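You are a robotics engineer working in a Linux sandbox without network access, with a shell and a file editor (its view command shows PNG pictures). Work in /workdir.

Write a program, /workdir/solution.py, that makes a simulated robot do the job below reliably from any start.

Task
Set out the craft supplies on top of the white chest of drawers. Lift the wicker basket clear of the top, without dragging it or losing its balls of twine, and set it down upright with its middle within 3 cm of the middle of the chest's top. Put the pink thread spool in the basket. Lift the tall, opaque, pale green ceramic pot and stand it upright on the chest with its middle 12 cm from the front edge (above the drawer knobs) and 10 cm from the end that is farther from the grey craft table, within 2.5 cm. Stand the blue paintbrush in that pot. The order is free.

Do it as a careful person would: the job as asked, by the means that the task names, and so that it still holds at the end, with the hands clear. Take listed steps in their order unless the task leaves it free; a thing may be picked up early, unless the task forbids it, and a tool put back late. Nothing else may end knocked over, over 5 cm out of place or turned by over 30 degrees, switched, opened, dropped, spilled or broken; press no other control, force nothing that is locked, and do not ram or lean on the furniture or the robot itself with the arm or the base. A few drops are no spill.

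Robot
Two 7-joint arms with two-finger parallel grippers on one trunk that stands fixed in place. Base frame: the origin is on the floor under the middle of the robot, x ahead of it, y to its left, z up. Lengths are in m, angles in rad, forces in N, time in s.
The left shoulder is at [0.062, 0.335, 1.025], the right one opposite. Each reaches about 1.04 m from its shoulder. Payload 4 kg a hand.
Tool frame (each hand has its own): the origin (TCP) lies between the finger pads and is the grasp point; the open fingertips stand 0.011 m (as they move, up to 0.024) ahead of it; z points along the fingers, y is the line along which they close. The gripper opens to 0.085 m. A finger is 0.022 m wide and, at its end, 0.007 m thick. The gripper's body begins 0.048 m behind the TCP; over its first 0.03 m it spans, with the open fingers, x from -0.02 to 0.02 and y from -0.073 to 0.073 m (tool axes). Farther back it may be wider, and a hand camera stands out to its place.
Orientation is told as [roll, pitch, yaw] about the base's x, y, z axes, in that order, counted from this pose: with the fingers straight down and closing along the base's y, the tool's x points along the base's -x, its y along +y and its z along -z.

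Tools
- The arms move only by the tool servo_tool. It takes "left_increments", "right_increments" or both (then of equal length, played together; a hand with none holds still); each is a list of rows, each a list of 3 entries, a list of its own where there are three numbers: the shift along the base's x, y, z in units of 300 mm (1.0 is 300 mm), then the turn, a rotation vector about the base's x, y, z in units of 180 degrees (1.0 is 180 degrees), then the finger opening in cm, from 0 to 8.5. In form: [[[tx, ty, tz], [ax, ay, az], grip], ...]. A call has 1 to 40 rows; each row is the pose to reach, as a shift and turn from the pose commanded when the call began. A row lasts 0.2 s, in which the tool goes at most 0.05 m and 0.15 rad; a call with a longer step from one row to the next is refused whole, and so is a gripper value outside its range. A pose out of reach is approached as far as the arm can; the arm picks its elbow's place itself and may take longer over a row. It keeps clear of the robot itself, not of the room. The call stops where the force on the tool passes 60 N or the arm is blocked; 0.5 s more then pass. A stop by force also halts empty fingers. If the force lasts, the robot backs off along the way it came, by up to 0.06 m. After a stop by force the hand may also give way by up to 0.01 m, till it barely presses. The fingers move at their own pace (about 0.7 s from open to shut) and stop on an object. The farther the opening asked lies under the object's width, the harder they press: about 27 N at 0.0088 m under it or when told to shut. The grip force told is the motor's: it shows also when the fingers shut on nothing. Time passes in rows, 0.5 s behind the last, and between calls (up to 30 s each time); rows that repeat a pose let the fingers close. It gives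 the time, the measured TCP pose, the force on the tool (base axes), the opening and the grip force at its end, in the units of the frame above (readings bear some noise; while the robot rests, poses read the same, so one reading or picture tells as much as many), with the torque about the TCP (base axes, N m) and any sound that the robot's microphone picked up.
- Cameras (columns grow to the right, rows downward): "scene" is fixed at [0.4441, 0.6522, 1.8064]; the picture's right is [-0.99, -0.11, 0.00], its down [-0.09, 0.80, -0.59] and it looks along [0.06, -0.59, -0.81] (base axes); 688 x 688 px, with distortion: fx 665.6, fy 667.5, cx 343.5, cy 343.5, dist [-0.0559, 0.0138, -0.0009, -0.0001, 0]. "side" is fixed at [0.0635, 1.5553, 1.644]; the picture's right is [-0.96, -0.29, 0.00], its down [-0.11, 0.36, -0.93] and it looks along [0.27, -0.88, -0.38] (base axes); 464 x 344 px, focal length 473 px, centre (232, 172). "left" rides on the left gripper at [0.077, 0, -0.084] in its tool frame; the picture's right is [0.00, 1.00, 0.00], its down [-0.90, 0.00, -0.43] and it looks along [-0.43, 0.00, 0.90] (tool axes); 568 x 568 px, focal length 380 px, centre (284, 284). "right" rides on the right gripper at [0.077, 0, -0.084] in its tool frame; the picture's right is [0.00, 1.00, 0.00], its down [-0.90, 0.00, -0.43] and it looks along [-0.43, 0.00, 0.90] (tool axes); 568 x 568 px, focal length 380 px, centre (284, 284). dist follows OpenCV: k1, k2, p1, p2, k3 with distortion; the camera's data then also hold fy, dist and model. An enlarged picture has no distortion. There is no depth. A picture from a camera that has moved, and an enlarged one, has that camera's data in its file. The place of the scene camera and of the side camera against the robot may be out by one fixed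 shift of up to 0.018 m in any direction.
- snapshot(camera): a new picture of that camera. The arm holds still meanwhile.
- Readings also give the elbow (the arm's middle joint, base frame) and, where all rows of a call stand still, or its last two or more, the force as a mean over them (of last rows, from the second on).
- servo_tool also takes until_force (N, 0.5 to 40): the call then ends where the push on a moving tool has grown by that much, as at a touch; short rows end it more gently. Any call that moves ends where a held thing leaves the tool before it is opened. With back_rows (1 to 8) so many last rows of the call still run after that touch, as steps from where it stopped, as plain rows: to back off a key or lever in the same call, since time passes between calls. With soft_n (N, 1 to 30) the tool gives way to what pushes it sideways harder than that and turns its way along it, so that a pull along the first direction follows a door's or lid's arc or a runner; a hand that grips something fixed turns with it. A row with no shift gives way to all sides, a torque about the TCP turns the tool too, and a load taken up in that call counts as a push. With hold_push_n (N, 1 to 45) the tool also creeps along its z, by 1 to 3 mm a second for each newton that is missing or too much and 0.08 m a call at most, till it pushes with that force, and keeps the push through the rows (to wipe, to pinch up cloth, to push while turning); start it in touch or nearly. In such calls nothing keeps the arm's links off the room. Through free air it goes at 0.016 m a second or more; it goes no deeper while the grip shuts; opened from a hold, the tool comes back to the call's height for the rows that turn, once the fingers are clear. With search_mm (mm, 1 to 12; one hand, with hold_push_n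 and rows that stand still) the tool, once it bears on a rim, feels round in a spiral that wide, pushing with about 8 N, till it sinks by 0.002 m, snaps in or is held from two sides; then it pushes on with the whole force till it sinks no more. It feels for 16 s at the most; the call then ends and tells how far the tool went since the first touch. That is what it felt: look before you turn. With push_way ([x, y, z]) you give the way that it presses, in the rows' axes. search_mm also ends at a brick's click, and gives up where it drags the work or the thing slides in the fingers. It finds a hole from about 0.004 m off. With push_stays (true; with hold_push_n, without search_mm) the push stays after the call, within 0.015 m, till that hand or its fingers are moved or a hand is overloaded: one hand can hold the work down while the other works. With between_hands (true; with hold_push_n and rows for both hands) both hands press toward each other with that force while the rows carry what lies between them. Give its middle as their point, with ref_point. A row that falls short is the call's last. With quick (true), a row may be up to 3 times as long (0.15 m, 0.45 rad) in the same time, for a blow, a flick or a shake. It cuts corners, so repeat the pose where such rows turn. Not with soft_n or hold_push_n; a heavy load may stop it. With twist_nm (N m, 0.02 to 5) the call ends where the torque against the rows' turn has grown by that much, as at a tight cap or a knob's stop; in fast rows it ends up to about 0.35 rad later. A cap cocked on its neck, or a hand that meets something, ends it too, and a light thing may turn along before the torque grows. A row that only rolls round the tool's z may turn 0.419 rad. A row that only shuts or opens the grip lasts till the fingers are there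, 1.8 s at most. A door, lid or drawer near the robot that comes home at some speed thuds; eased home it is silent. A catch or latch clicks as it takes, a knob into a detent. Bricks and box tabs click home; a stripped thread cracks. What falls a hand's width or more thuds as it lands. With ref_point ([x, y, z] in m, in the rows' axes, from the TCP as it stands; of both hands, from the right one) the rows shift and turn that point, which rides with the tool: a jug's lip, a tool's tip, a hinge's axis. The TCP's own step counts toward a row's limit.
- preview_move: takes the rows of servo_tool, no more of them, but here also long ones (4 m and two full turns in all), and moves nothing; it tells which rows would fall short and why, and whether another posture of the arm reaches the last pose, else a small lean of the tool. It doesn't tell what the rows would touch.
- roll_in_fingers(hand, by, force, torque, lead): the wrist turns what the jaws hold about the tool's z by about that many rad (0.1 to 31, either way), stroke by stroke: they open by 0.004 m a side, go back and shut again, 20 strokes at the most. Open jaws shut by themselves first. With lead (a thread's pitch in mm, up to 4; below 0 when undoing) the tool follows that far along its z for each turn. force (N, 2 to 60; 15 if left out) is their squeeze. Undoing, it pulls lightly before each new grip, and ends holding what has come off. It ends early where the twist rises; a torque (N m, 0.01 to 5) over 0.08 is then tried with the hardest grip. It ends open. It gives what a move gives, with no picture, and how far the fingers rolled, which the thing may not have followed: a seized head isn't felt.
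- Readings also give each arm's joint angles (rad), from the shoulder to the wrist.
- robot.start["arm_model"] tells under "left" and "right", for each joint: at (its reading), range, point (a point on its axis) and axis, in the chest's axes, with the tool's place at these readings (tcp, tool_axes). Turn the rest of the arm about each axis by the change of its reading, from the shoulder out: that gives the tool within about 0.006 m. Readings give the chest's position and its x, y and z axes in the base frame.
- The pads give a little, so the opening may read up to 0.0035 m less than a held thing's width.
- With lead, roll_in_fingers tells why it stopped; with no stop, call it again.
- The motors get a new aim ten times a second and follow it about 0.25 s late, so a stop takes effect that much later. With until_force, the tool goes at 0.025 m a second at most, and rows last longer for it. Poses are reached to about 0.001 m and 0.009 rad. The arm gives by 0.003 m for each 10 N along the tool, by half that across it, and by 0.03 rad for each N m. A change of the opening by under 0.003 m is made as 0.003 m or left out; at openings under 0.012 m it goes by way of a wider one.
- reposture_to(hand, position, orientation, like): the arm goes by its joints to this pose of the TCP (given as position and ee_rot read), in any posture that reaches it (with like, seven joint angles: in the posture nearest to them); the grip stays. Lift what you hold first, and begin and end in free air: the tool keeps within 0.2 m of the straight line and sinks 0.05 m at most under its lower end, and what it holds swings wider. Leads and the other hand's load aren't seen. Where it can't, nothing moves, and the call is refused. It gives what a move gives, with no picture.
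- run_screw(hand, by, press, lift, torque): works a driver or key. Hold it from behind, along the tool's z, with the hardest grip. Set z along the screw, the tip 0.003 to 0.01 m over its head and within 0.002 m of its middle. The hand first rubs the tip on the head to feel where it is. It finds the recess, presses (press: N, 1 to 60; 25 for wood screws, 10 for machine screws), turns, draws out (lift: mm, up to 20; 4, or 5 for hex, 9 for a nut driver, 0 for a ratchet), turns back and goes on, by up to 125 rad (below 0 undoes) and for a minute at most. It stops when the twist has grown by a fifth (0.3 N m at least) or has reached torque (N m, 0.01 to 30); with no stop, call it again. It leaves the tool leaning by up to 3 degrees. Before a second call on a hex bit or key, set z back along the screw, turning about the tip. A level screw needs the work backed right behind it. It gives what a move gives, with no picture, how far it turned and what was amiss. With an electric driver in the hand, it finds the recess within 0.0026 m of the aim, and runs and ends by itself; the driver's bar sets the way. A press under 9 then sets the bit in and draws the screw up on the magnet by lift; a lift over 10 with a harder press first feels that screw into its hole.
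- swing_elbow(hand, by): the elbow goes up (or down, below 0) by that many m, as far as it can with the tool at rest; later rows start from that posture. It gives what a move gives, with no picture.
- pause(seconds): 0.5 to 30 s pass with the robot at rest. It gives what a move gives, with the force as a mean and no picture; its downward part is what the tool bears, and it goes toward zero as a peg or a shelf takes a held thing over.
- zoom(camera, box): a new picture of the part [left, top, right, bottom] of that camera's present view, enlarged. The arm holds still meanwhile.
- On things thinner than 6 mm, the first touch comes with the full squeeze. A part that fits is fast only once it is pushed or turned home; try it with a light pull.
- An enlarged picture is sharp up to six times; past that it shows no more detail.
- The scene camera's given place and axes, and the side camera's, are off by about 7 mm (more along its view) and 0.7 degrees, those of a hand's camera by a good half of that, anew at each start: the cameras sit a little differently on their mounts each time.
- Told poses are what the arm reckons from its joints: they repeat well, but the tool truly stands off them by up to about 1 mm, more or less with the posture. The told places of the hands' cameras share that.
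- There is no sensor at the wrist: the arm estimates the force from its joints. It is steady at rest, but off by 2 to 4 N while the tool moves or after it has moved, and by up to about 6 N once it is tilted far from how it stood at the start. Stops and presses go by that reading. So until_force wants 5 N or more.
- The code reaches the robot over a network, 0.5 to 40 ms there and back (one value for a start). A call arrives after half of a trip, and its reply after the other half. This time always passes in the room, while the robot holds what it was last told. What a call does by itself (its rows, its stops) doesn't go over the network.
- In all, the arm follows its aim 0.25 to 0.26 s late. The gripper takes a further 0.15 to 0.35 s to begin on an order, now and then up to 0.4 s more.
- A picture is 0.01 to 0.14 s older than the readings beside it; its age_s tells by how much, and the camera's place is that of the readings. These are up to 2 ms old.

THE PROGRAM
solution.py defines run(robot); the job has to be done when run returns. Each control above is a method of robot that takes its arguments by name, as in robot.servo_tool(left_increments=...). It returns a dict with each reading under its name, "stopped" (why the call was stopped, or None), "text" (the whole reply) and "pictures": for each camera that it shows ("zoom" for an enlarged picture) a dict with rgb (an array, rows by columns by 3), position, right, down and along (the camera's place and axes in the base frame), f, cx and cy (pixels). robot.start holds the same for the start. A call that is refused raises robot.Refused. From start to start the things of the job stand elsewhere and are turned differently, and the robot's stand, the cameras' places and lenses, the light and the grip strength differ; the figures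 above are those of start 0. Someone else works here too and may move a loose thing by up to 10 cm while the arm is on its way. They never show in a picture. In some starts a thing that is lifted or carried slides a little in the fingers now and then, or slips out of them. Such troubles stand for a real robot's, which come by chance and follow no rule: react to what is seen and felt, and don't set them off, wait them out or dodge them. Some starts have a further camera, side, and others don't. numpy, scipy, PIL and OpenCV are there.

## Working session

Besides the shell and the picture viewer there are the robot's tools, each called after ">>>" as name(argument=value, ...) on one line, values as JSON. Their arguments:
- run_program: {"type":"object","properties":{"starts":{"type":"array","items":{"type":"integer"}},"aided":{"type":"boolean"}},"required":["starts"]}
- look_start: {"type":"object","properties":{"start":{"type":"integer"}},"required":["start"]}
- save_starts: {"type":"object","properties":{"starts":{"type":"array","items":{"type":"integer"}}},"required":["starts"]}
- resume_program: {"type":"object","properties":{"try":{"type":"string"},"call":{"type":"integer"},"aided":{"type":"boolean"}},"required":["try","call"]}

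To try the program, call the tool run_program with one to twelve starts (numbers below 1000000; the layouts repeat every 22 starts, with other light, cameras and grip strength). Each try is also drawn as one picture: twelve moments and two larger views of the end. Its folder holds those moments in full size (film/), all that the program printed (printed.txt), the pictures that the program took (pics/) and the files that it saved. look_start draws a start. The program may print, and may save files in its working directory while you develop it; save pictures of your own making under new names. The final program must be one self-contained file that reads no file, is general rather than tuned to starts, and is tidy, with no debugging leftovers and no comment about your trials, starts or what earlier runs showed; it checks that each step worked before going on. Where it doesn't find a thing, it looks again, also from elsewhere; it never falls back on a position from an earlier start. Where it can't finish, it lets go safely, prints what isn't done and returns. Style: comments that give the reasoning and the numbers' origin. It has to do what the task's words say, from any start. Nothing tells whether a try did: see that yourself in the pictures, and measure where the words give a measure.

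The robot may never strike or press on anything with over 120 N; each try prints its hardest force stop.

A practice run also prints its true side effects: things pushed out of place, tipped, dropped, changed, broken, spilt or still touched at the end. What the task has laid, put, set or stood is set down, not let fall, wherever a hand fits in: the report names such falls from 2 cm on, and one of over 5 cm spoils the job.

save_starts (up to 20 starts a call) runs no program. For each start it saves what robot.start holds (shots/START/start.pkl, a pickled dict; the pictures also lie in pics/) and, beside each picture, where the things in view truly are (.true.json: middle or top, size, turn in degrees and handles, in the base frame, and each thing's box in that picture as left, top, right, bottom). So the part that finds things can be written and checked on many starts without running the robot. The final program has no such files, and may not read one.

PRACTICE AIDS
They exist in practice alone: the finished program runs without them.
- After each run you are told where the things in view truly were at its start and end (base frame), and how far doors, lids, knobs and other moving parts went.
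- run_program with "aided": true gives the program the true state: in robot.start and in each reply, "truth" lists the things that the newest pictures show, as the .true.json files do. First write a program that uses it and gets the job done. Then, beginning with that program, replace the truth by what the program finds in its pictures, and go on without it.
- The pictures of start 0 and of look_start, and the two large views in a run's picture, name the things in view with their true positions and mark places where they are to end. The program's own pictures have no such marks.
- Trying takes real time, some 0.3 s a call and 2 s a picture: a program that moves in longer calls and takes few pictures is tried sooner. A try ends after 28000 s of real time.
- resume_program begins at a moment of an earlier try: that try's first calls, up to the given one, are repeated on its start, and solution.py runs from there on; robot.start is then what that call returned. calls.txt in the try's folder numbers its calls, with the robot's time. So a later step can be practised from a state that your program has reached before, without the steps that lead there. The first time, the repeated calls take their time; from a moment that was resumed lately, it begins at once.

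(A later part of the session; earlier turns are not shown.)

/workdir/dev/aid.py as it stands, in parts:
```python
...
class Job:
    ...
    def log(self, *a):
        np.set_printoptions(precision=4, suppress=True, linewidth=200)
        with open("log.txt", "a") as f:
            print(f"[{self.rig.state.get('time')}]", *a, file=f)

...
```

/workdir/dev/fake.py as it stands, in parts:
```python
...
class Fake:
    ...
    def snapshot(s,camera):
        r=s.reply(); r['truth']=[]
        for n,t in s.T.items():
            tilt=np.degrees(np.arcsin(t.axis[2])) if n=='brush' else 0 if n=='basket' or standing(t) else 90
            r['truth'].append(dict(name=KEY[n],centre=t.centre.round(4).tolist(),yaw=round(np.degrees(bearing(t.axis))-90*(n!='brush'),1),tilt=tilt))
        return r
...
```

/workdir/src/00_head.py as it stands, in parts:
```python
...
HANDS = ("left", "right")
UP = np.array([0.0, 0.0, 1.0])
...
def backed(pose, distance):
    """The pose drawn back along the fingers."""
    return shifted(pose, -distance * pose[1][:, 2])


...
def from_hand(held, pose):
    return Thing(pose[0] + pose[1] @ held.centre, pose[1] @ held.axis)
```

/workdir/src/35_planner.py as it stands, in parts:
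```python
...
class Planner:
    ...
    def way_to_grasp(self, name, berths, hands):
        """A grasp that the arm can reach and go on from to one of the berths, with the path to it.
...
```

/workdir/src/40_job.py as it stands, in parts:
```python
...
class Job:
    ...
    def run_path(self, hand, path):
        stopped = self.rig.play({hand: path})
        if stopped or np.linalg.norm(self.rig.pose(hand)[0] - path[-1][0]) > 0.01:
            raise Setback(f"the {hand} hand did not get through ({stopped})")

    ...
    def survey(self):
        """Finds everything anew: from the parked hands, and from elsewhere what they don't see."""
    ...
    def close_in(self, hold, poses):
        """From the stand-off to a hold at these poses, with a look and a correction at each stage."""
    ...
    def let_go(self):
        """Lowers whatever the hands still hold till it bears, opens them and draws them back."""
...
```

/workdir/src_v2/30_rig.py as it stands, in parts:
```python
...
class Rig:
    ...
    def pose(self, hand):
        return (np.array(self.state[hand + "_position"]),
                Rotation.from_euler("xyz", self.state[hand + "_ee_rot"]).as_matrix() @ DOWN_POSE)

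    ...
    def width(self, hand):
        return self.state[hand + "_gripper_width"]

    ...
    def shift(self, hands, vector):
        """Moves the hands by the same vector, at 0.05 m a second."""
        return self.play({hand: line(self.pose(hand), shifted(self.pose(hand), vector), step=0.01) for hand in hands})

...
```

>>> run_program(starts=[3,13,14,15,16,17,18,19,20,21], aided=true)

```text
start 3: the program ran to its end; ended at 183 s after 88 calls; force stops 0; side effects: none; picture: runs/011_start3/film.png
truly, at the start (base frame, m): wicker basket middle [0.79, 0.234, 0.925], turned -90.0 degrees; chest of drawers top top [0.71, 0.0, 0.86], turned -90.0 degrees; thread spool middle [0.561, 0.235, 0.881], turned 63.0 degrees; brush pot middle [0.551, 0.345, 0.915], turned -173.0 degrees; art brush middle [0.561, -0.146, 0.865], turned -31.0 degrees
truly, at the end (base frame, m): wicker basket middle [0.71, 0.0, 0.925], turned -90.0 degrees; chest of drawers top top [0.71, 0.0, 0.86], turned -90.0 degrees; thread spool middle [0.744, 0.077, 0.882], turned -44.0 degrees; brush pot middle [0.606, -0.3, 0.915], turned 135.0 degrees; art brush middle [0.627, -0.309, 0.963], turned -24.0 degrees
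truly, parts that move: top chest drawer slides from 0 (shut) to 343 (open) mm: 0 at the start, 0 to 0 on the way, 0 at the end; second chest drawer slides from 0 (shut) to 343 (open) mm: 0 at the start, 0 to 0 on the way, 0 at the end; wide daylight lamp switch turns from -14 (shut) to 14 (open) degrees: 14 at the start, 14 to 14 on the way, 14 at the end
Setback: the left hand has no hold on the spool.
not done: []

start 13: the program ran to its end; ended at 217 s after 108 calls; force stops 0; side effects: none; picture: runs/011_start13/film.png
truly, at the start (base frame, m): wicker basket middle [0.79, 0.164, 0.925], turned -90.0 degrees; chest of drawers top top [0.71, 0.0, 0.86], turned -90.0 degrees; thread spool middle [0.553, 0.028, 0.881], turned -143.0 degrees; brush pot middle [0.562, 0.358, 0.915], turned 162.0 degrees; art brush middle [0.613, -0.2, 0.865], turned -21.0 degrees
truly, at the end (base frame, m): wicker basket middle [0.71, 0.0, 0.925], turned -90.0 degrees; chest of drawers top top [0.71, 0.0, 0.86], turned -90.0 degrees; thread spool middle [0.774, 0.11, 0.889], turned -113.0 degrees; brush pot middle [0.604, -0.301, 0.915], turned 117.0 degrees; art brush middle [0.627, -0.3, 0.963], turned -2.0 degrees
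truly, parts that move: top chest drawer slides from 0 (shut) to 343 (open) mm: 0 at the start, 0 to 0 on the way, 0 at the end; second chest drawer slides from 0 (shut) to 343 (open) mm: 0 at the start, 0 to 0 on the way, 0 at the end; wide daylight lamp switch turns from -14 (shut) to 14 (open) degrees: 14 at the start, 14 to 14 on the way, 14 at the end
not done: []

start 14: the program ran to its end; ended at 188 s after 90 calls; force stops 0; side effects: none; picture: runs/011_start14/film.png
truly, at the start (base frame, m): wicker basket middle [0.74, 0.243, 0.925], turned -90.0 degrees; chest of drawers top top [0.66, 0.0, 0.86], turned -90.0 degrees; thread spool middle [0.452, 0.095, 0.881], turned -126.0 degrees; brush pot middle [0.54, 0.323, 0.915], turned 44.0 degrees; art brush middle [0.694, -0.146, 0.865], turned 87.0 degrees
truly, at the end (base frame, m): wicker basket middle [0.66, -0.004, 0.925], turned -90.0 degrees; chest of drawers top top [0.66, 0.0, 0.86], turned -90.0 degrees; thread spool middle [0.709, 0.106, 0.889], turned -89.0 degrees; brush pot middle [0.555, -0.299, 0.915], turned 2.0 degrees; art brush middle [0.578, -0.298, 0.963], turned -1.0 degrees
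truly, parts that move: top chest drawer slides from 0 (shut) to 343 (open) mm: 0 at the start, 0 to 0 on the way, 0 at the end; second chest drawer slides from 0 (shut) to 343 (open) mm: 0 at the start, 0 to 0 on the way, 0 at the end; wide daylight lamp switch turns from -14 (shut) to 14 (open) degrees: 14 at the start, 14 to 14 on the way, 14 at the end
not done: []

start 15: the program ran to its end; ended at 198 s after 97 calls; force stops 0; side effects: none; picture: runs/011_start15/film.png
truly, at the start (base frame, m): wicker basket middle [0.84, 0.261, 0.925], turned -90.0 degrees; chest of drawers top top [0.76, 0.0, 0.86], turned -90.0 degrees; thread spool middle [0.605, 0.077, 0.881], turned 103.0 degrees; brush pot middle [0.605, 0.248, 0.915], turned 7.0 degrees; art brush middle [0.599, -0.131, 0.865], turned -69.0 degrees
truly, at the end (base frame, m): wicker basket middle [0.76, -0.004, 0.925], turned -90.0 degrees; chest of drawers top top [0.76, 0.0, 0.86], turned -90.0 degrees; thread spool middle [0.825, 0.112, 0.889], turned 148.0 degrees; brush pot middle [0.654, -0.299, 0.915], turned -45.0 degrees; art brush middle [0.663, -0.326, 0.974], turned -78.0 degrees
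truly, parts that move: top chest drawer slides from 0 (shut) to 343 (open) mm: 0 at the start, 0 to 0 on the way, 0 at the end; second chest drawer slides from 0 (shut) to 343 (open) mm: 0 at the start, 0 to 0 on the way, 0 at the end; wide daylight lamp switch turns from -14 (shut) to 14 (open) degrees: 14 at the start, 14 to 14 on the way, 14 at the end
Setback: the pot has been moved.
not done: []

start 16: the program ran to its end; ended at 181 s after 88 calls; force stops 0; side effects: none; picture: runs/011_start16/film.png
truly, at the start (base frame, m): wicker basket middle [0.84, 0.163, 0.925], turned -90.0 degrees; chest of drawers top top [0.76, 0.0, 0.86], turned -90.0 degrees; thread spool middle [0.566, 0.313, 0.881], turned 72.0 degrees; brush pot middle [0.637, 0.339, 0.915], turned -5.0 degrees; art brush middle [0.623, -0.186, 0.865], turned -30.0 degrees
truly, at the end (base frame, m): wicker basket middle [0.76, 0.0, 0.925], turned -90.0 degrees; chest of drawers top top [0.76, 0.0, 0.86], turned -90.0 degrees; thread spool middle [0.82, 0.115, 0.889], turned 102.0 degrees; brush pot middle [0.655, -0.3, 0.915], turned -49.0 degrees; art brush middle [0.675, -0.311, 0.964], turned -31.0 degrees
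truly, parts that move: top chest drawer slides from 0 (shut) to 343 (open) mm: 0 at the start, 0 to 0 on the way, 0 at the end; wide daylight lamp switch turns from -14 (shut) to 14 (open) degrees: 14 at the start, 14 to 14 on the way, 14 at the end; second chest drawer slides from 0 (shut) to 343 (open) mm: 0 at the start, 0 to 0 on the way, 0 at the end
not done: []

start 17: the program ran to its end; ended at 200 s after 96 calls; force stops 0; side effects: none; picture: runs/011_start17/film.png
truly, at the start (base frame, m): wicker basket middle [0.79, 0.161, 0.925], turned -90.0 degrees; chest of drawers top top [0.71, 0.0, 0.86], turned -90.0 degrees; thread spool middle [0.499, 0.006, 0.881], turned 114.0 degrees; brush pot middle [0.541, 0.351, 0.915], turned 107.0 degrees; art brush middle [0.53, -0.155, 0.865], turned 59.0 degrees
truly, at the end (base frame, m): wicker basket middle [0.71, 0.005, 0.925], turned -90.0 degrees; chest of drawers top top [0.71, 0.0, 0.86], turned -90.0 degrees; thread spool middle [0.757, 0.085, 0.882], turned 133.0 degrees; brush pot middle [0.605, -0.3, 0.915], turned 62.0 degrees; art brush middle [0.624, -0.312, 0.964], turned -30.0 degrees
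truly, parts that move: top chest drawer slides from 0 (shut) to 343 (open) mm: 0 at the start, 0 to 0 on the way, 0 at the end; second chest drawer slides from 0 (shut) to 343 (open) mm: 0 at the start, 0 to 0 on the way, 0 at the end; wide daylight lamp switch turns from -14 (shut) to 14 (open) degrees: 14 at the start, 14 to 14 on the way, 14 at the end
Setback: the left hand has no hold on the spool.
Setback: the pot has been moved.
not done: []

start 18: the program ran to its end; ended at 219 s after 108 calls; force stops 0; side effects: none; picture: runs/011_start18/film.png
truly, at the start (base frame, m): wicker basket middle [0.79, 0.175, 0.925], turned -90.0 degrees; chest of drawers top top [0.71, 0.0, 0.86], turned -90.0 degrees; thread spool middle [0.544, 0.098, 0.881], turned 2.0 degrees; brush pot middle [0.599, 0.252, 0.915], turned -112.0 degrees; art brush middle [0.574, -0.211, 0.865], turned 0.0 degrees
truly, at the end (base frame, m): wicker basket middle [0.711, 0.0, 0.925], turned -90.0 degrees; chest of drawers top top [0.71, 0.0, 0.86], turned -90.0 degrees; thread spool middle [0.776, 0.108, 0.889], turned 32.0 degrees; brush pot middle [0.604, -0.3, 0.915], turned -157.0 degrees; art brush middle [0.628, -0.302, 0.963], turned 2.0 degrees
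truly, parts that move: top chest drawer slides from 0 (shut) to 343 (open) mm: 0 at the start, 0 to 0 on the way, 0 at the end; second chest drawer slides from 0 (shut) to 343 (open) mm: 0 at the start, 0 to 0 on the way, 0 at the end; wide daylight lamp switch turns from -14 (shut) to 14 (open) degrees: 14 at the start, 14 to 14 on the way, 14 at the end
not done: []

start 19: the program ran to its end; ended at 180 s after 88 calls; force stops 0; side effects: none; picture: runs/011_start19/film.png
truly, at the start (base frame, m): wicker basket middle [0.79, 0.236, 0.925], turned -90.0 degrees; chest of drawers top top [0.71, 0.0, 0.86], turned -90.0 degrees; thread spool middle [0.499, -0.023, 0.881], turned 156.0 degrees; brush pot middle [0.594, 0.307, 0.915], turned 43.0 degrees; art brush middle [0.565, -0.146, 0.865], turned -6.0 degrees
truly, at the end (base frame, m): wicker basket middle [0.71, 0.0, 0.925], turned -90.0 degrees; chest of drawers top top [0.71, 0.0, 0.86], turned -90.0 degrees; thread spool middle [0.76, 0.115, 0.889], turned -159.0 degrees; brush pot middle [0.604, -0.3, 0.915], turned -2.0 degrees; art brush middle [0.625, -0.311, 0.963], turned -29.0 degrees
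truly, parts that move: top chest drawer slides from 0 (shut) to 343 (open) mm: 0 at the start, 0 to 0 on the way, 0 at the end; second chest drawer slides from 0 (shut) to 343 (open) mm: 0 at the start, 0 to 0 on the way, 0 at the end; wide daylight lamp switch turns from -14 (shut) to 14 (open) degrees: 14 at the start, 14 to 14 on the way, 14 at the end
not done: []

start 20: the program ran to its end; ended at 223 s after 111 calls; force stops 0; side effects: spool on the floor; picture: runs/011_start20/film.png
truly, at the start (base frame, m): wicker basket middle [0.84, 0.157, 0.925], turned -90.0 degrees; chest of drawers top top [0.76, 0.0, 0.86], turned -90.0 degrees; thread spool middle [0.601, 0.066, 0.881], turned -165.0 degrees; brush pot middle [0.636, 0.243, 0.915], turned 81.0 degrees; art brush middle [0.573, -0.183, 0.865], turned -96.0 degrees
truly, at the end (base frame, m): wicker basket middle [0.76, 0.0, 0.925], turned -90.0 degrees; chest of drawers top top [0.76, 0.0, 0.86], turned -90.0 degrees; thread spool middle [-0.945, 0.487, 0.014], turned -103.0 degrees; brush pot middle [0.656, -0.299, 0.915], turned 7.0 degrees; art brush middle [0.666, -0.32, 0.964], turned -60.0 degrees
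truly, parts that move: top chest drawer slides from 0 (shut) to 343 (open) mm: 0 at the start, 0 to 0 on the way, 0 at the end; second chest drawer slides from 0 (shut) to 343 (open) mm: 0 at the start, 0 to 0 on the way, 0 at the end; wide daylight lamp switch turns from -14 (shut) to 14 (open) degrees: 14 at the start, 14 to 14 on the way, 14 at the end
Setback: the left hand has no hold on the spool.
Setback: a hand met something on its way to the brush.
not done: ['spool']

start 21: the program ran to its end; ended at 185 s after 89 calls; force stops 0; side effects: none; picture: runs/011_start21/film.png
truly, at the start (base frame, m): wicker basket middle [0.74, 0.169, 0.925], turned -90.0 degrees; chest of drawers top top [0.66, 0.0, 0.86], turned -90.0 degrees; thread spool middle [0.553, 0.345, 0.881], turned 95.0 degrees; brush pot middle [0.498, 0.269, 0.915], turned 1.0 degrees; art brush middle [0.621, -0.169, 0.865], turned -173.0 degrees
truly, at the end (base frame, m): wicker basket middle [0.66, 0.001, 0.925], turned -90.0 degrees; chest of drawers top top [0.66, 0.0, 0.86], turned -90.0 degrees; thread spool middle [0.71, 0.11, 0.889], turned -144.0 degrees; brush pot middle [0.554, -0.3, 0.915], turned -45.0 degrees; art brush middle [0.556, -0.323, 0.964], turned -87.0 degrees
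truly, parts that move: wide daylight lamp switch turns from -14 (shut) to 14 (open) degrees: 14 at the start, 14 to 14 on the way, 14 at the end; top chest drawer slides from 0 (shut) to 343 (open) mm: 0 at the start, 0 to 0 on the way, 0 at the end; second chest drawer slides from 0 (shut) to 343 (open) mm: 0 at the start, 0 to 0 on the way, 0 at the end
not done: []
```

```bash
cd /workdir; for s in 3 17 20; do echo == $s; grep -v "look confirm" runs/011_start$s/log.txt | cut -c1-210 | head -12; done; echo; grep -h "SLID\|MOVED\|SETB" runs/011_start*/log.txt | cut -c1-170; grep -A3 "berth brush" runs/011_start15/log.txt | tail -7 | cut -c1-250; grep -B4 -A1 "met something" runs/011_start20/log.txt | cut -c1-250
```

```text
== 3
[15.3] look survey [('basket', [0.79, 0.234, 0.925], -90.0, 0), ('spool', [0.561, 0.235, 0.881], 63.0, 0), ('pot', [0.551, 0.345, 0.915], -173.0, 0), ('brush', [0.561, -0.146, 0.865], -31.0, 0)]
[15.3] grasp spool left [  6.2117 -23.1822  15.    ] 0.055 basket_berths
[25.0] approach left spool 0.000393357914722914
[26.8] grip spool [(0.0274, array([0.5568, 0.2339, 0.899 ]))]
[27.9] berth spool [0.1269 0.3459 0.0475] [ 17.1376 -17.1376  45.    ] [ 25.2404 -25.2404  45.    ] 17 0.012725309960807887
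[31.9] look above basket [('basket', [0.79, 0.234, 0.925], -90.0, 0), ('spool', [0.841, 0.351, 1.029], 94.0, 11), ('pot', [0.551, 0.345, 0.915], -173.0, 0), ('brush', [0.561, -0.146, 0.865], -31.0, 0)]
[31.9] berth spool [0.1269 0.3459 0.0475] [ 17.1376 -17.1376  45.    ] [ 25.2404 -25.2404  45.    ] 3 0.012725309960807887
[40.5] set down early by -0.011146743687795741 [([1.3, -0.4, -2.2], 0.0)]
[40.5] SETBACK the left hand has no hold on the spool None [ 0.038  1.136 -0.295  0.545  0.632  1.255 -1.054] [ 0.398 -0.241  0.176  1.164  0.052  1.562  0.007]
[54.8] look survey [('basket', [0.79, 0.234, 0.925], -90.0, 0), ('spool', [0.815, 0.321, 0.882], 136.0, 90), ('pot', [0.551, 0.345, 0.915], -173.0, 0), ('brush', [0.561, -0.146, 0.865], -31.0, 0)]
[54.8] grasp pot left [  0. -40.   0.] 0.085 goal_berths
[66.4] approach left pot 0.0007483314773548245
== 17
[15.3] look survey [('basket', [0.79, 0.161, 0.925], -90.0, 0), ('spool', [0.499, 0.006, 0.881], 114.0, 0), ('pot', [0.541, 0.351, 0.915], 107.0, 0), ('brush', [0.53, -0.155, 0.865], 59.0, 0)]
[15.3] grasp spool left [  0. -34.   0.] 0.055 basket_berths
[26.1] approach left spool 0.0008509317085326381
[27.9] grip spool [(0.0274, array([0.4924, 0.0058, 0.897 ]))]
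[29.0] berth spool [0.1353 0.2713 0.0455] [ 24.0655 -24.0655  45.    ] [ 32.1683 -32.1683  45.    ] 21 0.009586344795451595
[34.0] look above basket [('basket', [0.79, 0.161, 0.925], -90.0, 0), ('spool', [0.851, 0.278, 1.029], 161.0, 9), ('pot', [0.541, 0.351, 0.915], 107.0, 0), ('brush', [0.53, -0.155, 0.865], 59.0, 0)]
[34.0] berth spool [0.1353 0.2713 0.0455] [ 24.0655 -24.0655  45.    ] [ 32.1683 -32.1683  45.    ] 3 0.009586344795451595
[42.5] set down early by -0.0017681779846945474 [([1.8, 0.3, 1.6], 0.0)]
[42.5] SETBACK the left hand has no hold on the spool stopped in row 19 (left hand): the force on the tool changed by as much as was asked; the commanded pose now lies on the row's line, as far along as the too
[58.0] look survey [('basket', [0.79, 0.161, 0.925], -90.0, 0), ('spool', [0.826, 0.25, 0.882], 134.0, 90), ('pot', [0.541, 0.351, 0.915], 107.0, 0), ('brush', [0.53, -0.155, 0.865], 59.0, 0)]
[58.0] grasp pot left [  0. -40.   0.] 0.085 goal_berths
[63.8] MOVED confirm pot pot [0.541 0.351 0.915] [0.534 0.299 0.915] 107.0 0
== 20
[15.4] look survey [('basket', [0.84, 0.157, 0.925], -90.0, 0), ('spool', [0.601, 0.066, 0.881], -165.0, 0), ('pot', [0.636, 0.243, 0.915], 81.0, 0), ('brush', [0.573, -0.183, 0.865], -96.0, 0)]
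[15.4] grasp spool left [ -8.7998 -32.8415 -15.    ] 0.055 basket_berths
[29.3] approach left spool 0.0007718367393532796
[31.1] grip spool [(0.0272, array([0.5959, 0.0679, 0.8977]))]
[32.2] berth spool [0.1153 0.2693 0.0462] [ 17.0457 -29.524   30.    ] [ 22.7752 -39.4479  30.    ] 19 0.006576671662074018
[34.9] SETBACK the left hand has no hold on the spool stopped in row 10 (left hand): the held thing left the tool; the commanded pose is now the measured one [-2.072 -0.955 -1.548  1.379 -1.161  1.117  0.393] [
[46.2] look survey [('basket', [0.84, 0.157, 0.925], -90.0, 0), ('spool', [-0.945, 0.487, 0.014], -103.0, 90), ('pot', [0.636, 0.243, 0.915], 81.0, 0), ('brush', [0.573, -0.183, 0.865], -96.0, 0)]
[46.2] NOWAY no way to move the spool
[46.2] grasp pot left [  0. -40.   0.] 0.085 goal_berths
[55.5] approach left pot 0.00017320508075680454
[57.4] grip pot [(0.0728, array([0.6357, 0.2429, 0.9504]))]
[58.7] berth pot [-0.1052 -0.2998  0.0904] [-28.4412 -28.4412 -45.    ] [-28.4412 -28.4412 -45.    ] 21 0.02

[60.0] MOVED confirm pot pot [0.605 0.248 0.915] [0.639 0.294 0.915] 6.0 0
[60.0] SETBACK the pot has been moved None [ 0.162  0.089 -0.122  2.091  0.593  0.339 -0.78 ] [ 0.206 -0.232  0.086  1.159 -0.035  1.567  0.075]
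[86.9] SLID pot [-0.0007  0.0002 -0.0066] -44.0 6 [0.0002 0.0073 1.    ]
[42.5] SETBACK the left hand has no hold on the spool stopped in row 19 (left hand): the force on the tool changed by as much as was asked; the commanded pose now lies on
[63.8] MOVED confirm pot pot [0.541 0.351 0.915] [0.534 0.299 0.915] 107.0 0
[63.8] SETBACK the pot has been moved None [-0.26  -0.091 -0.14   2.274 -0.339  0.276  0.419] [ 0.173 -0.229  0.058  1.155 -0.037  1.569  0.072]
[34.9] SETBACK the left hand has no hold on the spool stopped in row 10 (left hand): the held thing left the tool; the commanded pose is now the measured one [-2.072 -0.9
[84.5] MOVED confirm brush pot [ 0.656 -0.299  0.915] [ 0.64  -0.21   0.915] 36.0 0
[85.6] SETBACK a hand met something on its way to the brush stopped in row 3 (right hand): the force on the tool changed by as much as was asked; the commanded pose now l
[40.5] SETBACK the left hand has no hold on the spool None [ 0.038  1.136 -0.295  0.545  0.632  1.255 -1.054] [ 0.398 -0.241  0.176  1.164  0.052  1.562  0.007]
[116.8] berth brush [-0.1043 -0.3045  0.1485] [-49.7736 -33.4354 122.849 ] [-49.7736 -33.4354 122.849 ] 23 0.019349870327615867
[126.9] look above pot [('basket', [0.84, 0.261, 0.925], -90.0, 0), ('spool', [0.905, 0.377, 0.889], 148.0, 0), ('pot', [0.654, -0.299, 0.915], -45.0, 0), ('brush', [0.671, -0.327, 1.11], -65.0, 81)]
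[126.9] held brush [ 0.0021 -0.0033 -0.0004] -65.0 81 [ 0.1307 -0.2247  0.9656]
[126.9] berth brush [-0.1043 -0.3045  0.1485] [-49.7736 -33.4354 122.849 ] [-49.7736 -33.4354 122.849 ] 3 0.019349870327615867
[134.6] set down early by 0.0007439960320109948 [([0.5, 1.4, -1.3], 0.0092)]
[150.4] look survey [('basket', [0.84, 0.261, 0.925], -90.0, 0), ('spool', [0.905, 0.377, 0.889], 148.0, 0), ('pot', [0.654, -0.299, 0.915], -45.0, 0), ('brush', [0.663, -0.326, 0.974], -78.0, 77)]
[150.4] basket [ -5.5464 -50.1128   3.5384] 0.045
[78.7] NOWAY no way to move the spool
[78.7] grasp brush right [ 14.9178  -1.5679 -96.    ] 0.03 pot_berths
[84.5] look confirm brush [('basket', [0.84, 0.157, 0.925], -90.0, 0), ('spool', [-0.945, 0.487, 0.014], -103.0, 90), ('pot', [0.64, -0.21, 0.915], 36.0, 0), ('brush', [0.573, -0.183, 0.865], -96.0, 0)]
[84.5] MOVED confirm brush pot [ 0.656 -0.299  0.915] [ 0.64  -0.21   0.915] 36.0 0
[85.6] SETBACK a hand met something on its way to the brush stopped in row 3 (right hand): the force on the tool changed by as much as was asked; the commanded pose now lies on the row's line, as far along as the tool got [-1.248 -0.337 -0.56   1.145
[98.2] look survey [('basket', [0.84, 0.157, 0.925], -90.0, 0), ('spool', [-0.945, 0.487, 0.014], -103.0, 90), ('pot', [0.655, -0.207, 0.915], 51.0, 0), ('brush', [0.573, -0.183, 0.865], -96.0, 0)]
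```

```bash
cd /workdir; grep -c . dev/fake1.out; grep -v "undone=\[\]" dev/fake1.out | sed 's/<NOWAY no way to move the spool>/NWs/g' | cut -c1-250; grep -c SETBACK dev/fake1.out
```

```text
71

5 -3 ('brush', [0.064, 0.059], -173, 0.01) undone=['brush', 'basket'] t=76 cpu=6 spl>ba 010 010 <NOWAY no way to move the brush> pol>go 02 02 <NOWAY no way to move the brush> <NOWAY no way to move the brush> <NOWAY this in the basket's way> 
9 -3 ('brush', [0.07, -0.353], 57, 0.067) undone=['brush'] t=116 cpu=8 spl>ba 008 008 <NOWAY no way to move the brush> pol>go 02 02 <NOWAY no way to move the brush> <NOWAY no way to move the brush> ba <NOWAY no way to move the brush> <NOWAY no way to
12 -3 ('brush', [0.097, -0.053], -31, 0.036) undone=['brush', 'basket'] t=77 cpu=2 spl>ba 012 012 <NOWAY no way to move the brush> pol>go 02 02 <NOWAY no way to move the brush> <NOWAY no way to move the brush> <NOWAY this in the basket's way> 
16 -3 ('brush', [0.09, -0.336], -114, 0.076) undone=['brush'] t=114 cpu=5 spl>ba 007 007 <NOWAY no way to move the brush> pol>go 02 02 <NOWAY no way to move the brush> <NOWAY no way to move the brush> ba <NOWAY no way to move the brush> <NOWAY no way
17 -3 ('brush', [-0.004, -0.022], -38, 0.001) undone=['brush', 'basket'] t=78 cpu=2 spl>ba 010 010 <NOWAY no way to move the brush> pol>go 02 02 <NOWAY no way to move the brush> <NOWAY no way to move the brush> <NOWAY this in the basket's way> 
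0 -4 ('pot', [0.068, -0.109], 102, 0.023) undone=['pot', 'brush', 'basket'] t=565 cpu=28 spl>ba 013 013 <NOWAY nono way to move the pot> brr>sp 02 02 <NOWAY nono way to move the pot> brr>sp 02 02 <NOWAY nono way to move the pot> brr>sp 02 02 <NOWAY n
1 -4 ('pot', [-0.005, -0.343], 22, 0.092) undone=['pot', 'brush', 'basket'] t=585 cpu=34 spl>ba 008 008 brr>sp 02 02 <NOWAY nono way to move the pot> brr>sp 02 02 <NOWAY nono way to move the pot> brr>sp 02 02 <NOWAY nono way to move the pot> brr>sp 0
0
```

```bash
cd /workdir; for d in runs/01[01]_start*; do echo -n "${d:5} "; python - $d <<'E'
import sys,re
L=open(sys.argv[1]+'/log.txt').read().split('\n'); out=[]; name=None
for l in L:
    m=re.match(r'\[([\d.]+)\] (.*)',l)
    if not m: continue
    t,r=float(m[1]),m[2]
    if r.startswith('grip'): name=r.split()[1]; t0=t; out.append('| '+name)
    if r.startswith('look above basket'): out.append('z'+re.search(r"'spool', \[[^\]]*, ([\d.]+)\]",r)[1]+' t'+re.search(r"'spool', \[[^\]]*\], [-\d.]+, (\d+)",r)[1])
    if r.startswith('SLID'): out.append('SLID')
    if r.startswith('set down'): out.append('%+.0f(%.0fs)'%(1000*float(r.split()[4]),t-t0))
    if 'no hold' in r: out.append('LOST(%.1fs)'%(t-t0))
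print(' '.join(out))
E
done; echo; grep -h "set down\|early" runs/007_start*/log.txt | cut -c1-80 | head -50
```

```text
010_start1 | spool z1.031 t11 -1(14s) | brush +0(16s) | pot -0(10s) | brush LOST(1.3s) | brush -4(23s) | basket +16(10s)
010_start10 | spool z1.03 t12 -1(14s) | pot +0(11s) | brush -2(26s) | basket +3(8s)
010_start11 | spool z1.03 t12 -12(14s) LOST(14.2s) | pot SLID +5(10s) | brush -3(19s) | basket +2(9s)
010_start12 | spool z1.03 t11 -0(14s) | pot +3(10s) | brush -2(26s) | basket +13(9s)
010_start2 | spool z1.03 t11 -0(14s) | pot +0(10s) | brush -3(26s) | basket +14(10s)
010_start3 | spool LOST(4.1s) | pot +0(10s) | brush -4(19s)
010_start4 | spool z1.03 t11 -1(13s) | pot SLID +10(11s) | brush -3(21s) | basket +3(8s)
010_start5 | spool z1.029 t11 -0(14s) | pot -0(10s) | brush -3(23s) | basket +3(8s)
010_start6 | spool z1.03 t11 -0(14s) | brush -0(16s) | pot -0(10s) | brush -1(26s) | basket +3(8s)
010_start7 | spool z1.03 t11 -1(14s) | pot +0(10s) | brush -2(27s) | basket +4(7s)
010_start8 | spool z1.03 t12 -0(14s) | pot +0(10s) | brush -1(19s) | basket +4(8s)
010_start9 | spool z1.029 t11 +0(14s) | pot +0(10s) | brush -2(19s) | basket +3(9s)
011_start13 | spool z1.029 t11 -1(14s) | brush +0(12s) | pot +0(10s) | brush -2(22s) | basket +3(8s)
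011_start14 | spool z1.031 t13 -1(14s) | pot +1(10s) | brush +0(27s) | basket +16(9s)
011_start15 | spool z1.03 t12 -0(14s) | pot SLID +7(11s) | brush +1(19s) | basket +13(9s)
011_start16 | spool z1.03 t11 -0(14s) | pot +0(11s) | brush -2(19s) | basket +2(8s)
011_start17 | spool z1.029 t9 -2(15s) LOST(14.6s) | pot -1(10s) | brush -4(22s) | basket +19(8s)
011_start18 | spool z1.03 t11 -1(14s) | brush -0(13s) | pot -0(10s) | brush -1(23s) | basket +3(8s)
011_start19 | spool z1.03 t12 -0(14s) | pot +0(10s) | brush -2(20s) | basket +4(8s)
011_start20 | spool LOST(3.8s) | pot +0(10s) | pot -3(9s) | brush -5(21s) | basket +3(8s)
011_start21 | spool z1.03 t12 -0(16s) | pot +0(10s) | brush -3(27s) | basket +3(8s)
011_start3 | spool z1.029 t11 -11(14s) LOST(13.7s) | pot +2(11s) | brush +0(19s) | basket +6(8s)

[37.1] set down pot early by 0.0010000000000001223 [0.0, 0.1, -2.5] 0.074
[40.6] set down pot early by 0.0006000000000000554 [1.1, 0.0, -2.8] 0.072
[83.8] set down brush early by -0.0027999999999999033 [-1.2, -1.7, -0.5] 0.0091
[57.8] set down pot early by 0.0017000000000000452 [0.2, 0.6, -0.9] 0.0739
[89.6] set down brush early by -0.003599999999999815 [-3.9, -6.6, 2.9] 0.0093
[38.5] set down pot early by 0.00340000000000008 [-2.2, 0.3, 0.2] 0.0719
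[83.0] set down brush early by -0.003699999999999804 [0.8, 0.4, 0.2] 0.0092
[39.9] set down pot early by 0.0015000000000000673 [1.0, -0.2, -1.2] 0.0727
[96.0] set down brush early by -0.0020999999999999804 [1.2, 0.5, -0.8] 0.0086
[37.3] set down pot early by 0.004700000000000048 [2.9, -0.5, -1.7] 0.0719
[36.7] set down pot early by 0.0007000000000000443 [-0.7, 0.8, -3.3] 0.0728
[71.7] set down brush early by -0.0023999999999999473 [-0.2, 2.8, -2.3] 0.0092
[35.5] set down spool early by -0.0014000000000000574 [-1.1, -0.4, 2.1] 0.0277
[60.7] set down pot early by -9.999999999997858e-05 [-1.0, -0.4, -0.9] 0.0724
[36.6] set down pot early by 0.0005000000000000664 [-1.6, -1.2, -0.1] 0.0733
[79.4] set down brush early by -0.0028999999999998922 [4.0, 0.2, 2.4] 0.0092
[38.1] set down pot early by 9.99999999999994e-05 [-0.3, -1.0, -2.2] 0.0725
[71.0] set down brush early by -0.0020999999999999804 [-0.9, -0.5, -4.1] 0.0089
[36.5] set down pot early by 0.0005000000000000664 [2.6, -0.6, 2.3] 0.0741
[82.6] set down brush early by -0.0024999999999999363 [2.9, 0.5, 1.9] 0.0093
```

```bash
cd /workdir; cat > dev/exp_hold.py <<'E'


def run(robot):
    job = Job(robot); rig = job.rig
    for attempt in range(3):
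        try:
            job.survey()
            (hand, pose, hold), path = job.plan.way_to_grasp("spool", job.plan.basket_berths, HANDS)
            job.run_path(hand, path)
            job.close_in(hold, {hand: backed(pose, -0.010)})
            break
        except Setback as e:
            job.let_go()
    cargo = job.plan.cargo("spool", rig.pose(hand))
    rig.shift([hand], 0.03 * UP)
    t0 = rig.state["time"]; last = None
    for k in range(16):
        st = rig.shift([hand], np.array([0, -0.05 * (-1) ** k, 0]))
        r = robot.snapshot(camera=hand)
        t = [t for t in r["truth"] if t["name"] == "thread spool"]
        d = np.round(1000 * (np.array(t[0]["centre"]) - from_hand(cargo["spool"], rig.pose(hand)).centre)) if t else None
        if last is None or d is None or np.abs(d - last).max() > 1 or st:
            print(round(rig.state["time"] - t0, 1), d, t and t[0]["tilt"], rig.width(hand), (st or "")[:60])
        last = d
        if rig.width(hand) < 0.01: break
E
cat src/00_head.py src/20_plan.py src/30_rig.py src/35_planner.py src/40_job.py src/aided.py dev/exp_hold.py > solution.py
```

```text
(no output)
```

>>> run_program(starts=[3,11,17,2,15], aided=true)

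```text
start 3: the program ran to its end; ended at 75 s after 53 calls; force stops 0; side effects: spool is still touched; picture: runs/012_start3/film.png
truly, at the start (base frame, m): wicker basket middle [0.79, 0.234, 0.925], turned -90.0 degrees; chest of drawers top top [0.71, 0.0, 0.86], turned -90.0 degrees; thread spool middle [0.561, 0.235, 0.881], turned 63.0 degrees; brush pot middle [0.551, 0.345, 0.915], turned -173.0 degrees; art brush middle [0.561, -0.146, 0.865], turned -31.0 degrees
truly, at the end (base frame, m): wicker basket middle [0.79, 0.234, 0.925], turned -90.0 degrees; chest of drawers top top [0.71, 0.0, 0.86], turned -90.0 degrees; thread spool middle [0.578, 0.159, 0.883], turned 63.0 degrees; brush pot middle [0.551, 0.345, 0.915], turned -173.0 degrees; art brush middle [0.561, -0.146, 0.865], turned -31.0 degrees; ball of twine middle [0.75, 0.174, 0.903], turned -10.0 degrees; ball of twine middle [0.75, 0.334, 0.903], turned -90.0 degrees; top chest drawer middle [0.644, 0.0, 0.732], slid to 0.0 (shut 0.0, open 0.343); ball of twine middle [0.835, 0.124, 0.903], turned 30.0 degrees; ball of twine middle [0.83, 0.254, 0.903], turned -50.0 degrees; second chest drawer middle [0.643, 0.0, 0.553], slid to 0.0 (shut 0.0, open 0.343)
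truly, parts that move: top chest drawer slides from 0 (shut) to 343 (open) mm: 0 at the start, 0 to 0 on the way, 0 at the end; second chest drawer slides from 0 (shut) to 343 (open) mm: 0 at the start, 0 to 0 on the way, 0 at the end
1.7 [0. 0. 1.] 0 0.0266 
5.3 [ -1.   0. -29.] 0 0.0277 
13.9 [ -0.   1. -29.] 0 0.0277

start 11: the program ran to its end; ended at 55 s after 44 calls; force stops 0; side effects: spool is still touched; picture: runs/012_start11/film.png
truly, at the start (base frame, m): wicker basket middle [0.79, 0.265, 0.925], turned -90.0 degrees; chest of drawers top top [0.71, 0.0, 0.86], turned -90.0 degrees; thread spool middle [0.497, 0.234, 0.881], turned -176.0 degrees; brush pot middle [0.585, 0.336, 0.915], turned 133.0 degrees; art brush middle [0.575, -0.128, 0.865], turned -46.0 degrees
truly, at the end (base frame, m): wicker basket middle [0.79, 0.265, 0.925], turned -90.0 degrees; chest of drawers top top [0.71, 0.0, 0.86], turned -90.0 degrees; thread spool middle [0.497, 0.235, 0.912], turned -175.0 degrees; brush pot middle [0.585, 0.336, 0.915], turned 133.0 degrees; art brush middle [0.575, -0.128, 0.865], turned -46.0 degrees; ball of twine middle [0.75, 0.205, 0.903], turned -10.0 degrees; ball of twine middle [0.75, 0.365, 0.903], turned -90.0 degrees; top chest drawer middle [0.644, 0.0, 0.732], slid to 0.0 (shut 0.0, open 0.343); ball of twine middle [0.83, 0.285, 0.903], turned -50.0 degrees; ball of twine middle [0.835, 0.155, 0.903], turned 30.0 degrees; sponge middle [0.55, 0.565, 0.776]; sanding block middle [0.38, 0.57, 0.775], turned 0.0 degrees; brush water glass middle [0.7, 0.58, 0.808], turned -90.0 degrees
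truly, parts that move: top chest drawer slides from 0 (shut) to 343 (open) mm: 0 at the start, 0 to 0 on the way, 0 at the end; second chest drawer slides from 0 (shut) to 343 (open) mm: 0 at the start, 0 to 0 on the way, 0 at the end
1.9 [1. 1. 1.] 0 0.0273

start 17: the program ran to its end; ended at 57 s after 44 calls; force stops 0; side effects: spool is still touched; picture: runs/012_start17/film.png
truly, at the start (base frame, m): wicker basket middle [0.79, 0.161, 0.925], turned -90.0 degrees; chest of drawers top top [0.71, 0.0, 0.86], turned -90.0 degrees; thread spool middle [0.499, 0.006, 0.881], turned 114.0 degrees; brush pot middle [0.541, 0.351, 0.915], turned 107.0 degrees; art brush middle [0.53, -0.155, 0.865], turned 59.0 degrees
truly, at the end (base frame, m): wicker basket middle [0.79, 0.161, 0.925], turned -90.0 degrees; chest of drawers top top [0.71, 0.0, 0.86], turned -90.0 degrees; thread spool middle [0.499, 0.006, 0.908], turned 117.0 degrees; brush pot middle [0.541, 0.351, 0.915], turned 107.0 degrees; art brush middle [0.53, -0.155, 0.865], turned 59.0 degrees; top chest drawer middle [0.644, 0.0, 0.732], slid to 0.0 (shut 0.0, open 0.343); ball of twine middle [0.75, 0.101, 0.903], turned -10.0 degrees; ball of twine middle [0.835, 0.051, 0.903], turned 30.0 degrees; ball of twine middle [0.75, 0.261, 0.903], turned -90.0 degrees; ball of twine middle [0.83, 0.181, 0.903], turned -50.0 degrees; second chest drawer middle [0.643, 0.0, 0.553], slid to 0.0 (shut 0.0, open 0.343)
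truly, parts that move: top chest drawer slides from 0 (shut) to 343 (open) mm: 0 at the start, 0 to 0 on the way, 0 at the end; second chest drawer slides from 0 (shut) to 343 (open) mm: 0 at the start, 0 to 0 on the way, 0 at the end
1.7 [ 0. -0.  0.] 0 0.0274 
18.9 [ 1. -0. -3.] 0 0.0266

start 2: the program ran to its end; ended at 56 s after 44 calls; force stops 0; side effects: spool is still touched; picture: runs/012_start2/film.png
truly, at the start (base frame, m): wicker basket middle [0.79, 0.261, 0.925], turned -90.0 degrees; chest of drawers top top [0.71, 0.0, 0.86], turned -90.0 degrees; thread spool middle [0.536, 0.156, 0.881], turned 57.0 degrees; brush pot middle [0.566, 0.264, 0.915], turned -176.0 degrees; art brush middle [0.56, -0.176, 0.865], turned 177.0 degrees
truly, at the end (base frame, m): wicker basket middle [0.79, 0.261, 0.925], turned -90.0 degrees; chest of drawers top top [0.71, 0.0, 0.86], turned -90.0 degrees; thread spool middle [0.536, 0.156, 0.908], turned 62.0 degrees; brush pot middle [0.566, 0.264, 0.915], turned -176.0 degrees; art brush middle [0.56, -0.176, 0.865], turned 177.0 degrees; ball of twine middle [0.75, 0.201, 0.903], turned -10.0 degrees; top chest drawer middle [0.644, 0.0, 0.732], slid to 0.0 (shut 0.0, open 0.343); ball of twine middle [0.75, 0.361, 0.903], turned -90.0 degrees; ball of twine middle [0.835, 0.151, 0.903], turned 30.0 degrees; ball of twine middle [0.83, 0.281, 0.903], turned -50.0 degrees; second chest drawer middle [0.643, 0.0, 0.553], slid to 0.0 (shut 0.0, open 0.343); sponge middle [0.55, 0.565, 0.776]
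truly, parts that move: top chest drawer slides from 0 (shut) to 343 (open) mm: 0 at the start, 0 to 0 on the way, 0 at the end; second chest drawer slides from 0 (shut) to 343 (open) mm: 0 at the start, 0 to 0 on the way, 0 at the end
1.7 [ 0. -1.  0.] 0 0.0273 
12.1 [ 1. -0. -3.] 0 0.0268

start 15: the program ran to its end; ended at 84 s after 53 calls; force stops 0; side effects: spool is still touched; picture: runs/012_start15/film.png
truly, at the start (base frame, m): wicker basket middle [0.84, 0.261, 0.925], turned -90.0 degrees; chest of drawers top top [0.76, 0.0, 0.86], turned -90.0 degrees; thread spool middle [0.605, 0.077, 0.881], turned 103.0 degrees; brush pot middle [0.605, 0.248, 0.915], turned 7.0 degrees; art brush middle [0.599, -0.131, 0.865], turned -69.0 degrees
truly, at the end (base frame, m): wicker basket middle [0.84, 0.261, 0.925], turned -90.0 degrees; chest of drawers top top [0.76, 0.0, 0.86], turned -90.0 degrees; thread spool middle [0.68, 0.036, 0.911], turned 103.0 degrees; brush pot middle [0.605, 0.248, 0.915], turned 7.0 degrees; art brush middle [0.599, -0.131, 0.865], turned -69.0 degrees; top chest drawer middle [0.694, 0.0, 0.732], slid to 0.0 (shut 0.0, open 0.343); ball of twine middle [0.8, 0.201, 0.903], turned -10.0 degrees; ball of twine middle [0.885, 0.151, 0.903], turned 30.0 degrees; ball of twine middle [0.88, 0.281, 0.903], turned -50.0 degrees; ball of twine middle [0.8, 0.361, 0.903], turned -90.0 degrees; second chest drawer middle [0.693, 0.0, 0.553], slid to 0.0 (shut 0.0, open 0.343)
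truly, parts that move: top chest drawer slides from 0 (shut) to 343 (open) mm: 0 at the start, 0 to 0 on the way, 0 at the end; second chest drawer slides from 0 (shut) to 343 (open) mm: 0 at the start, 0 to 0 on the way, 0 at the end
1.7 [-0.  1.  1.] 0 0.0272
```

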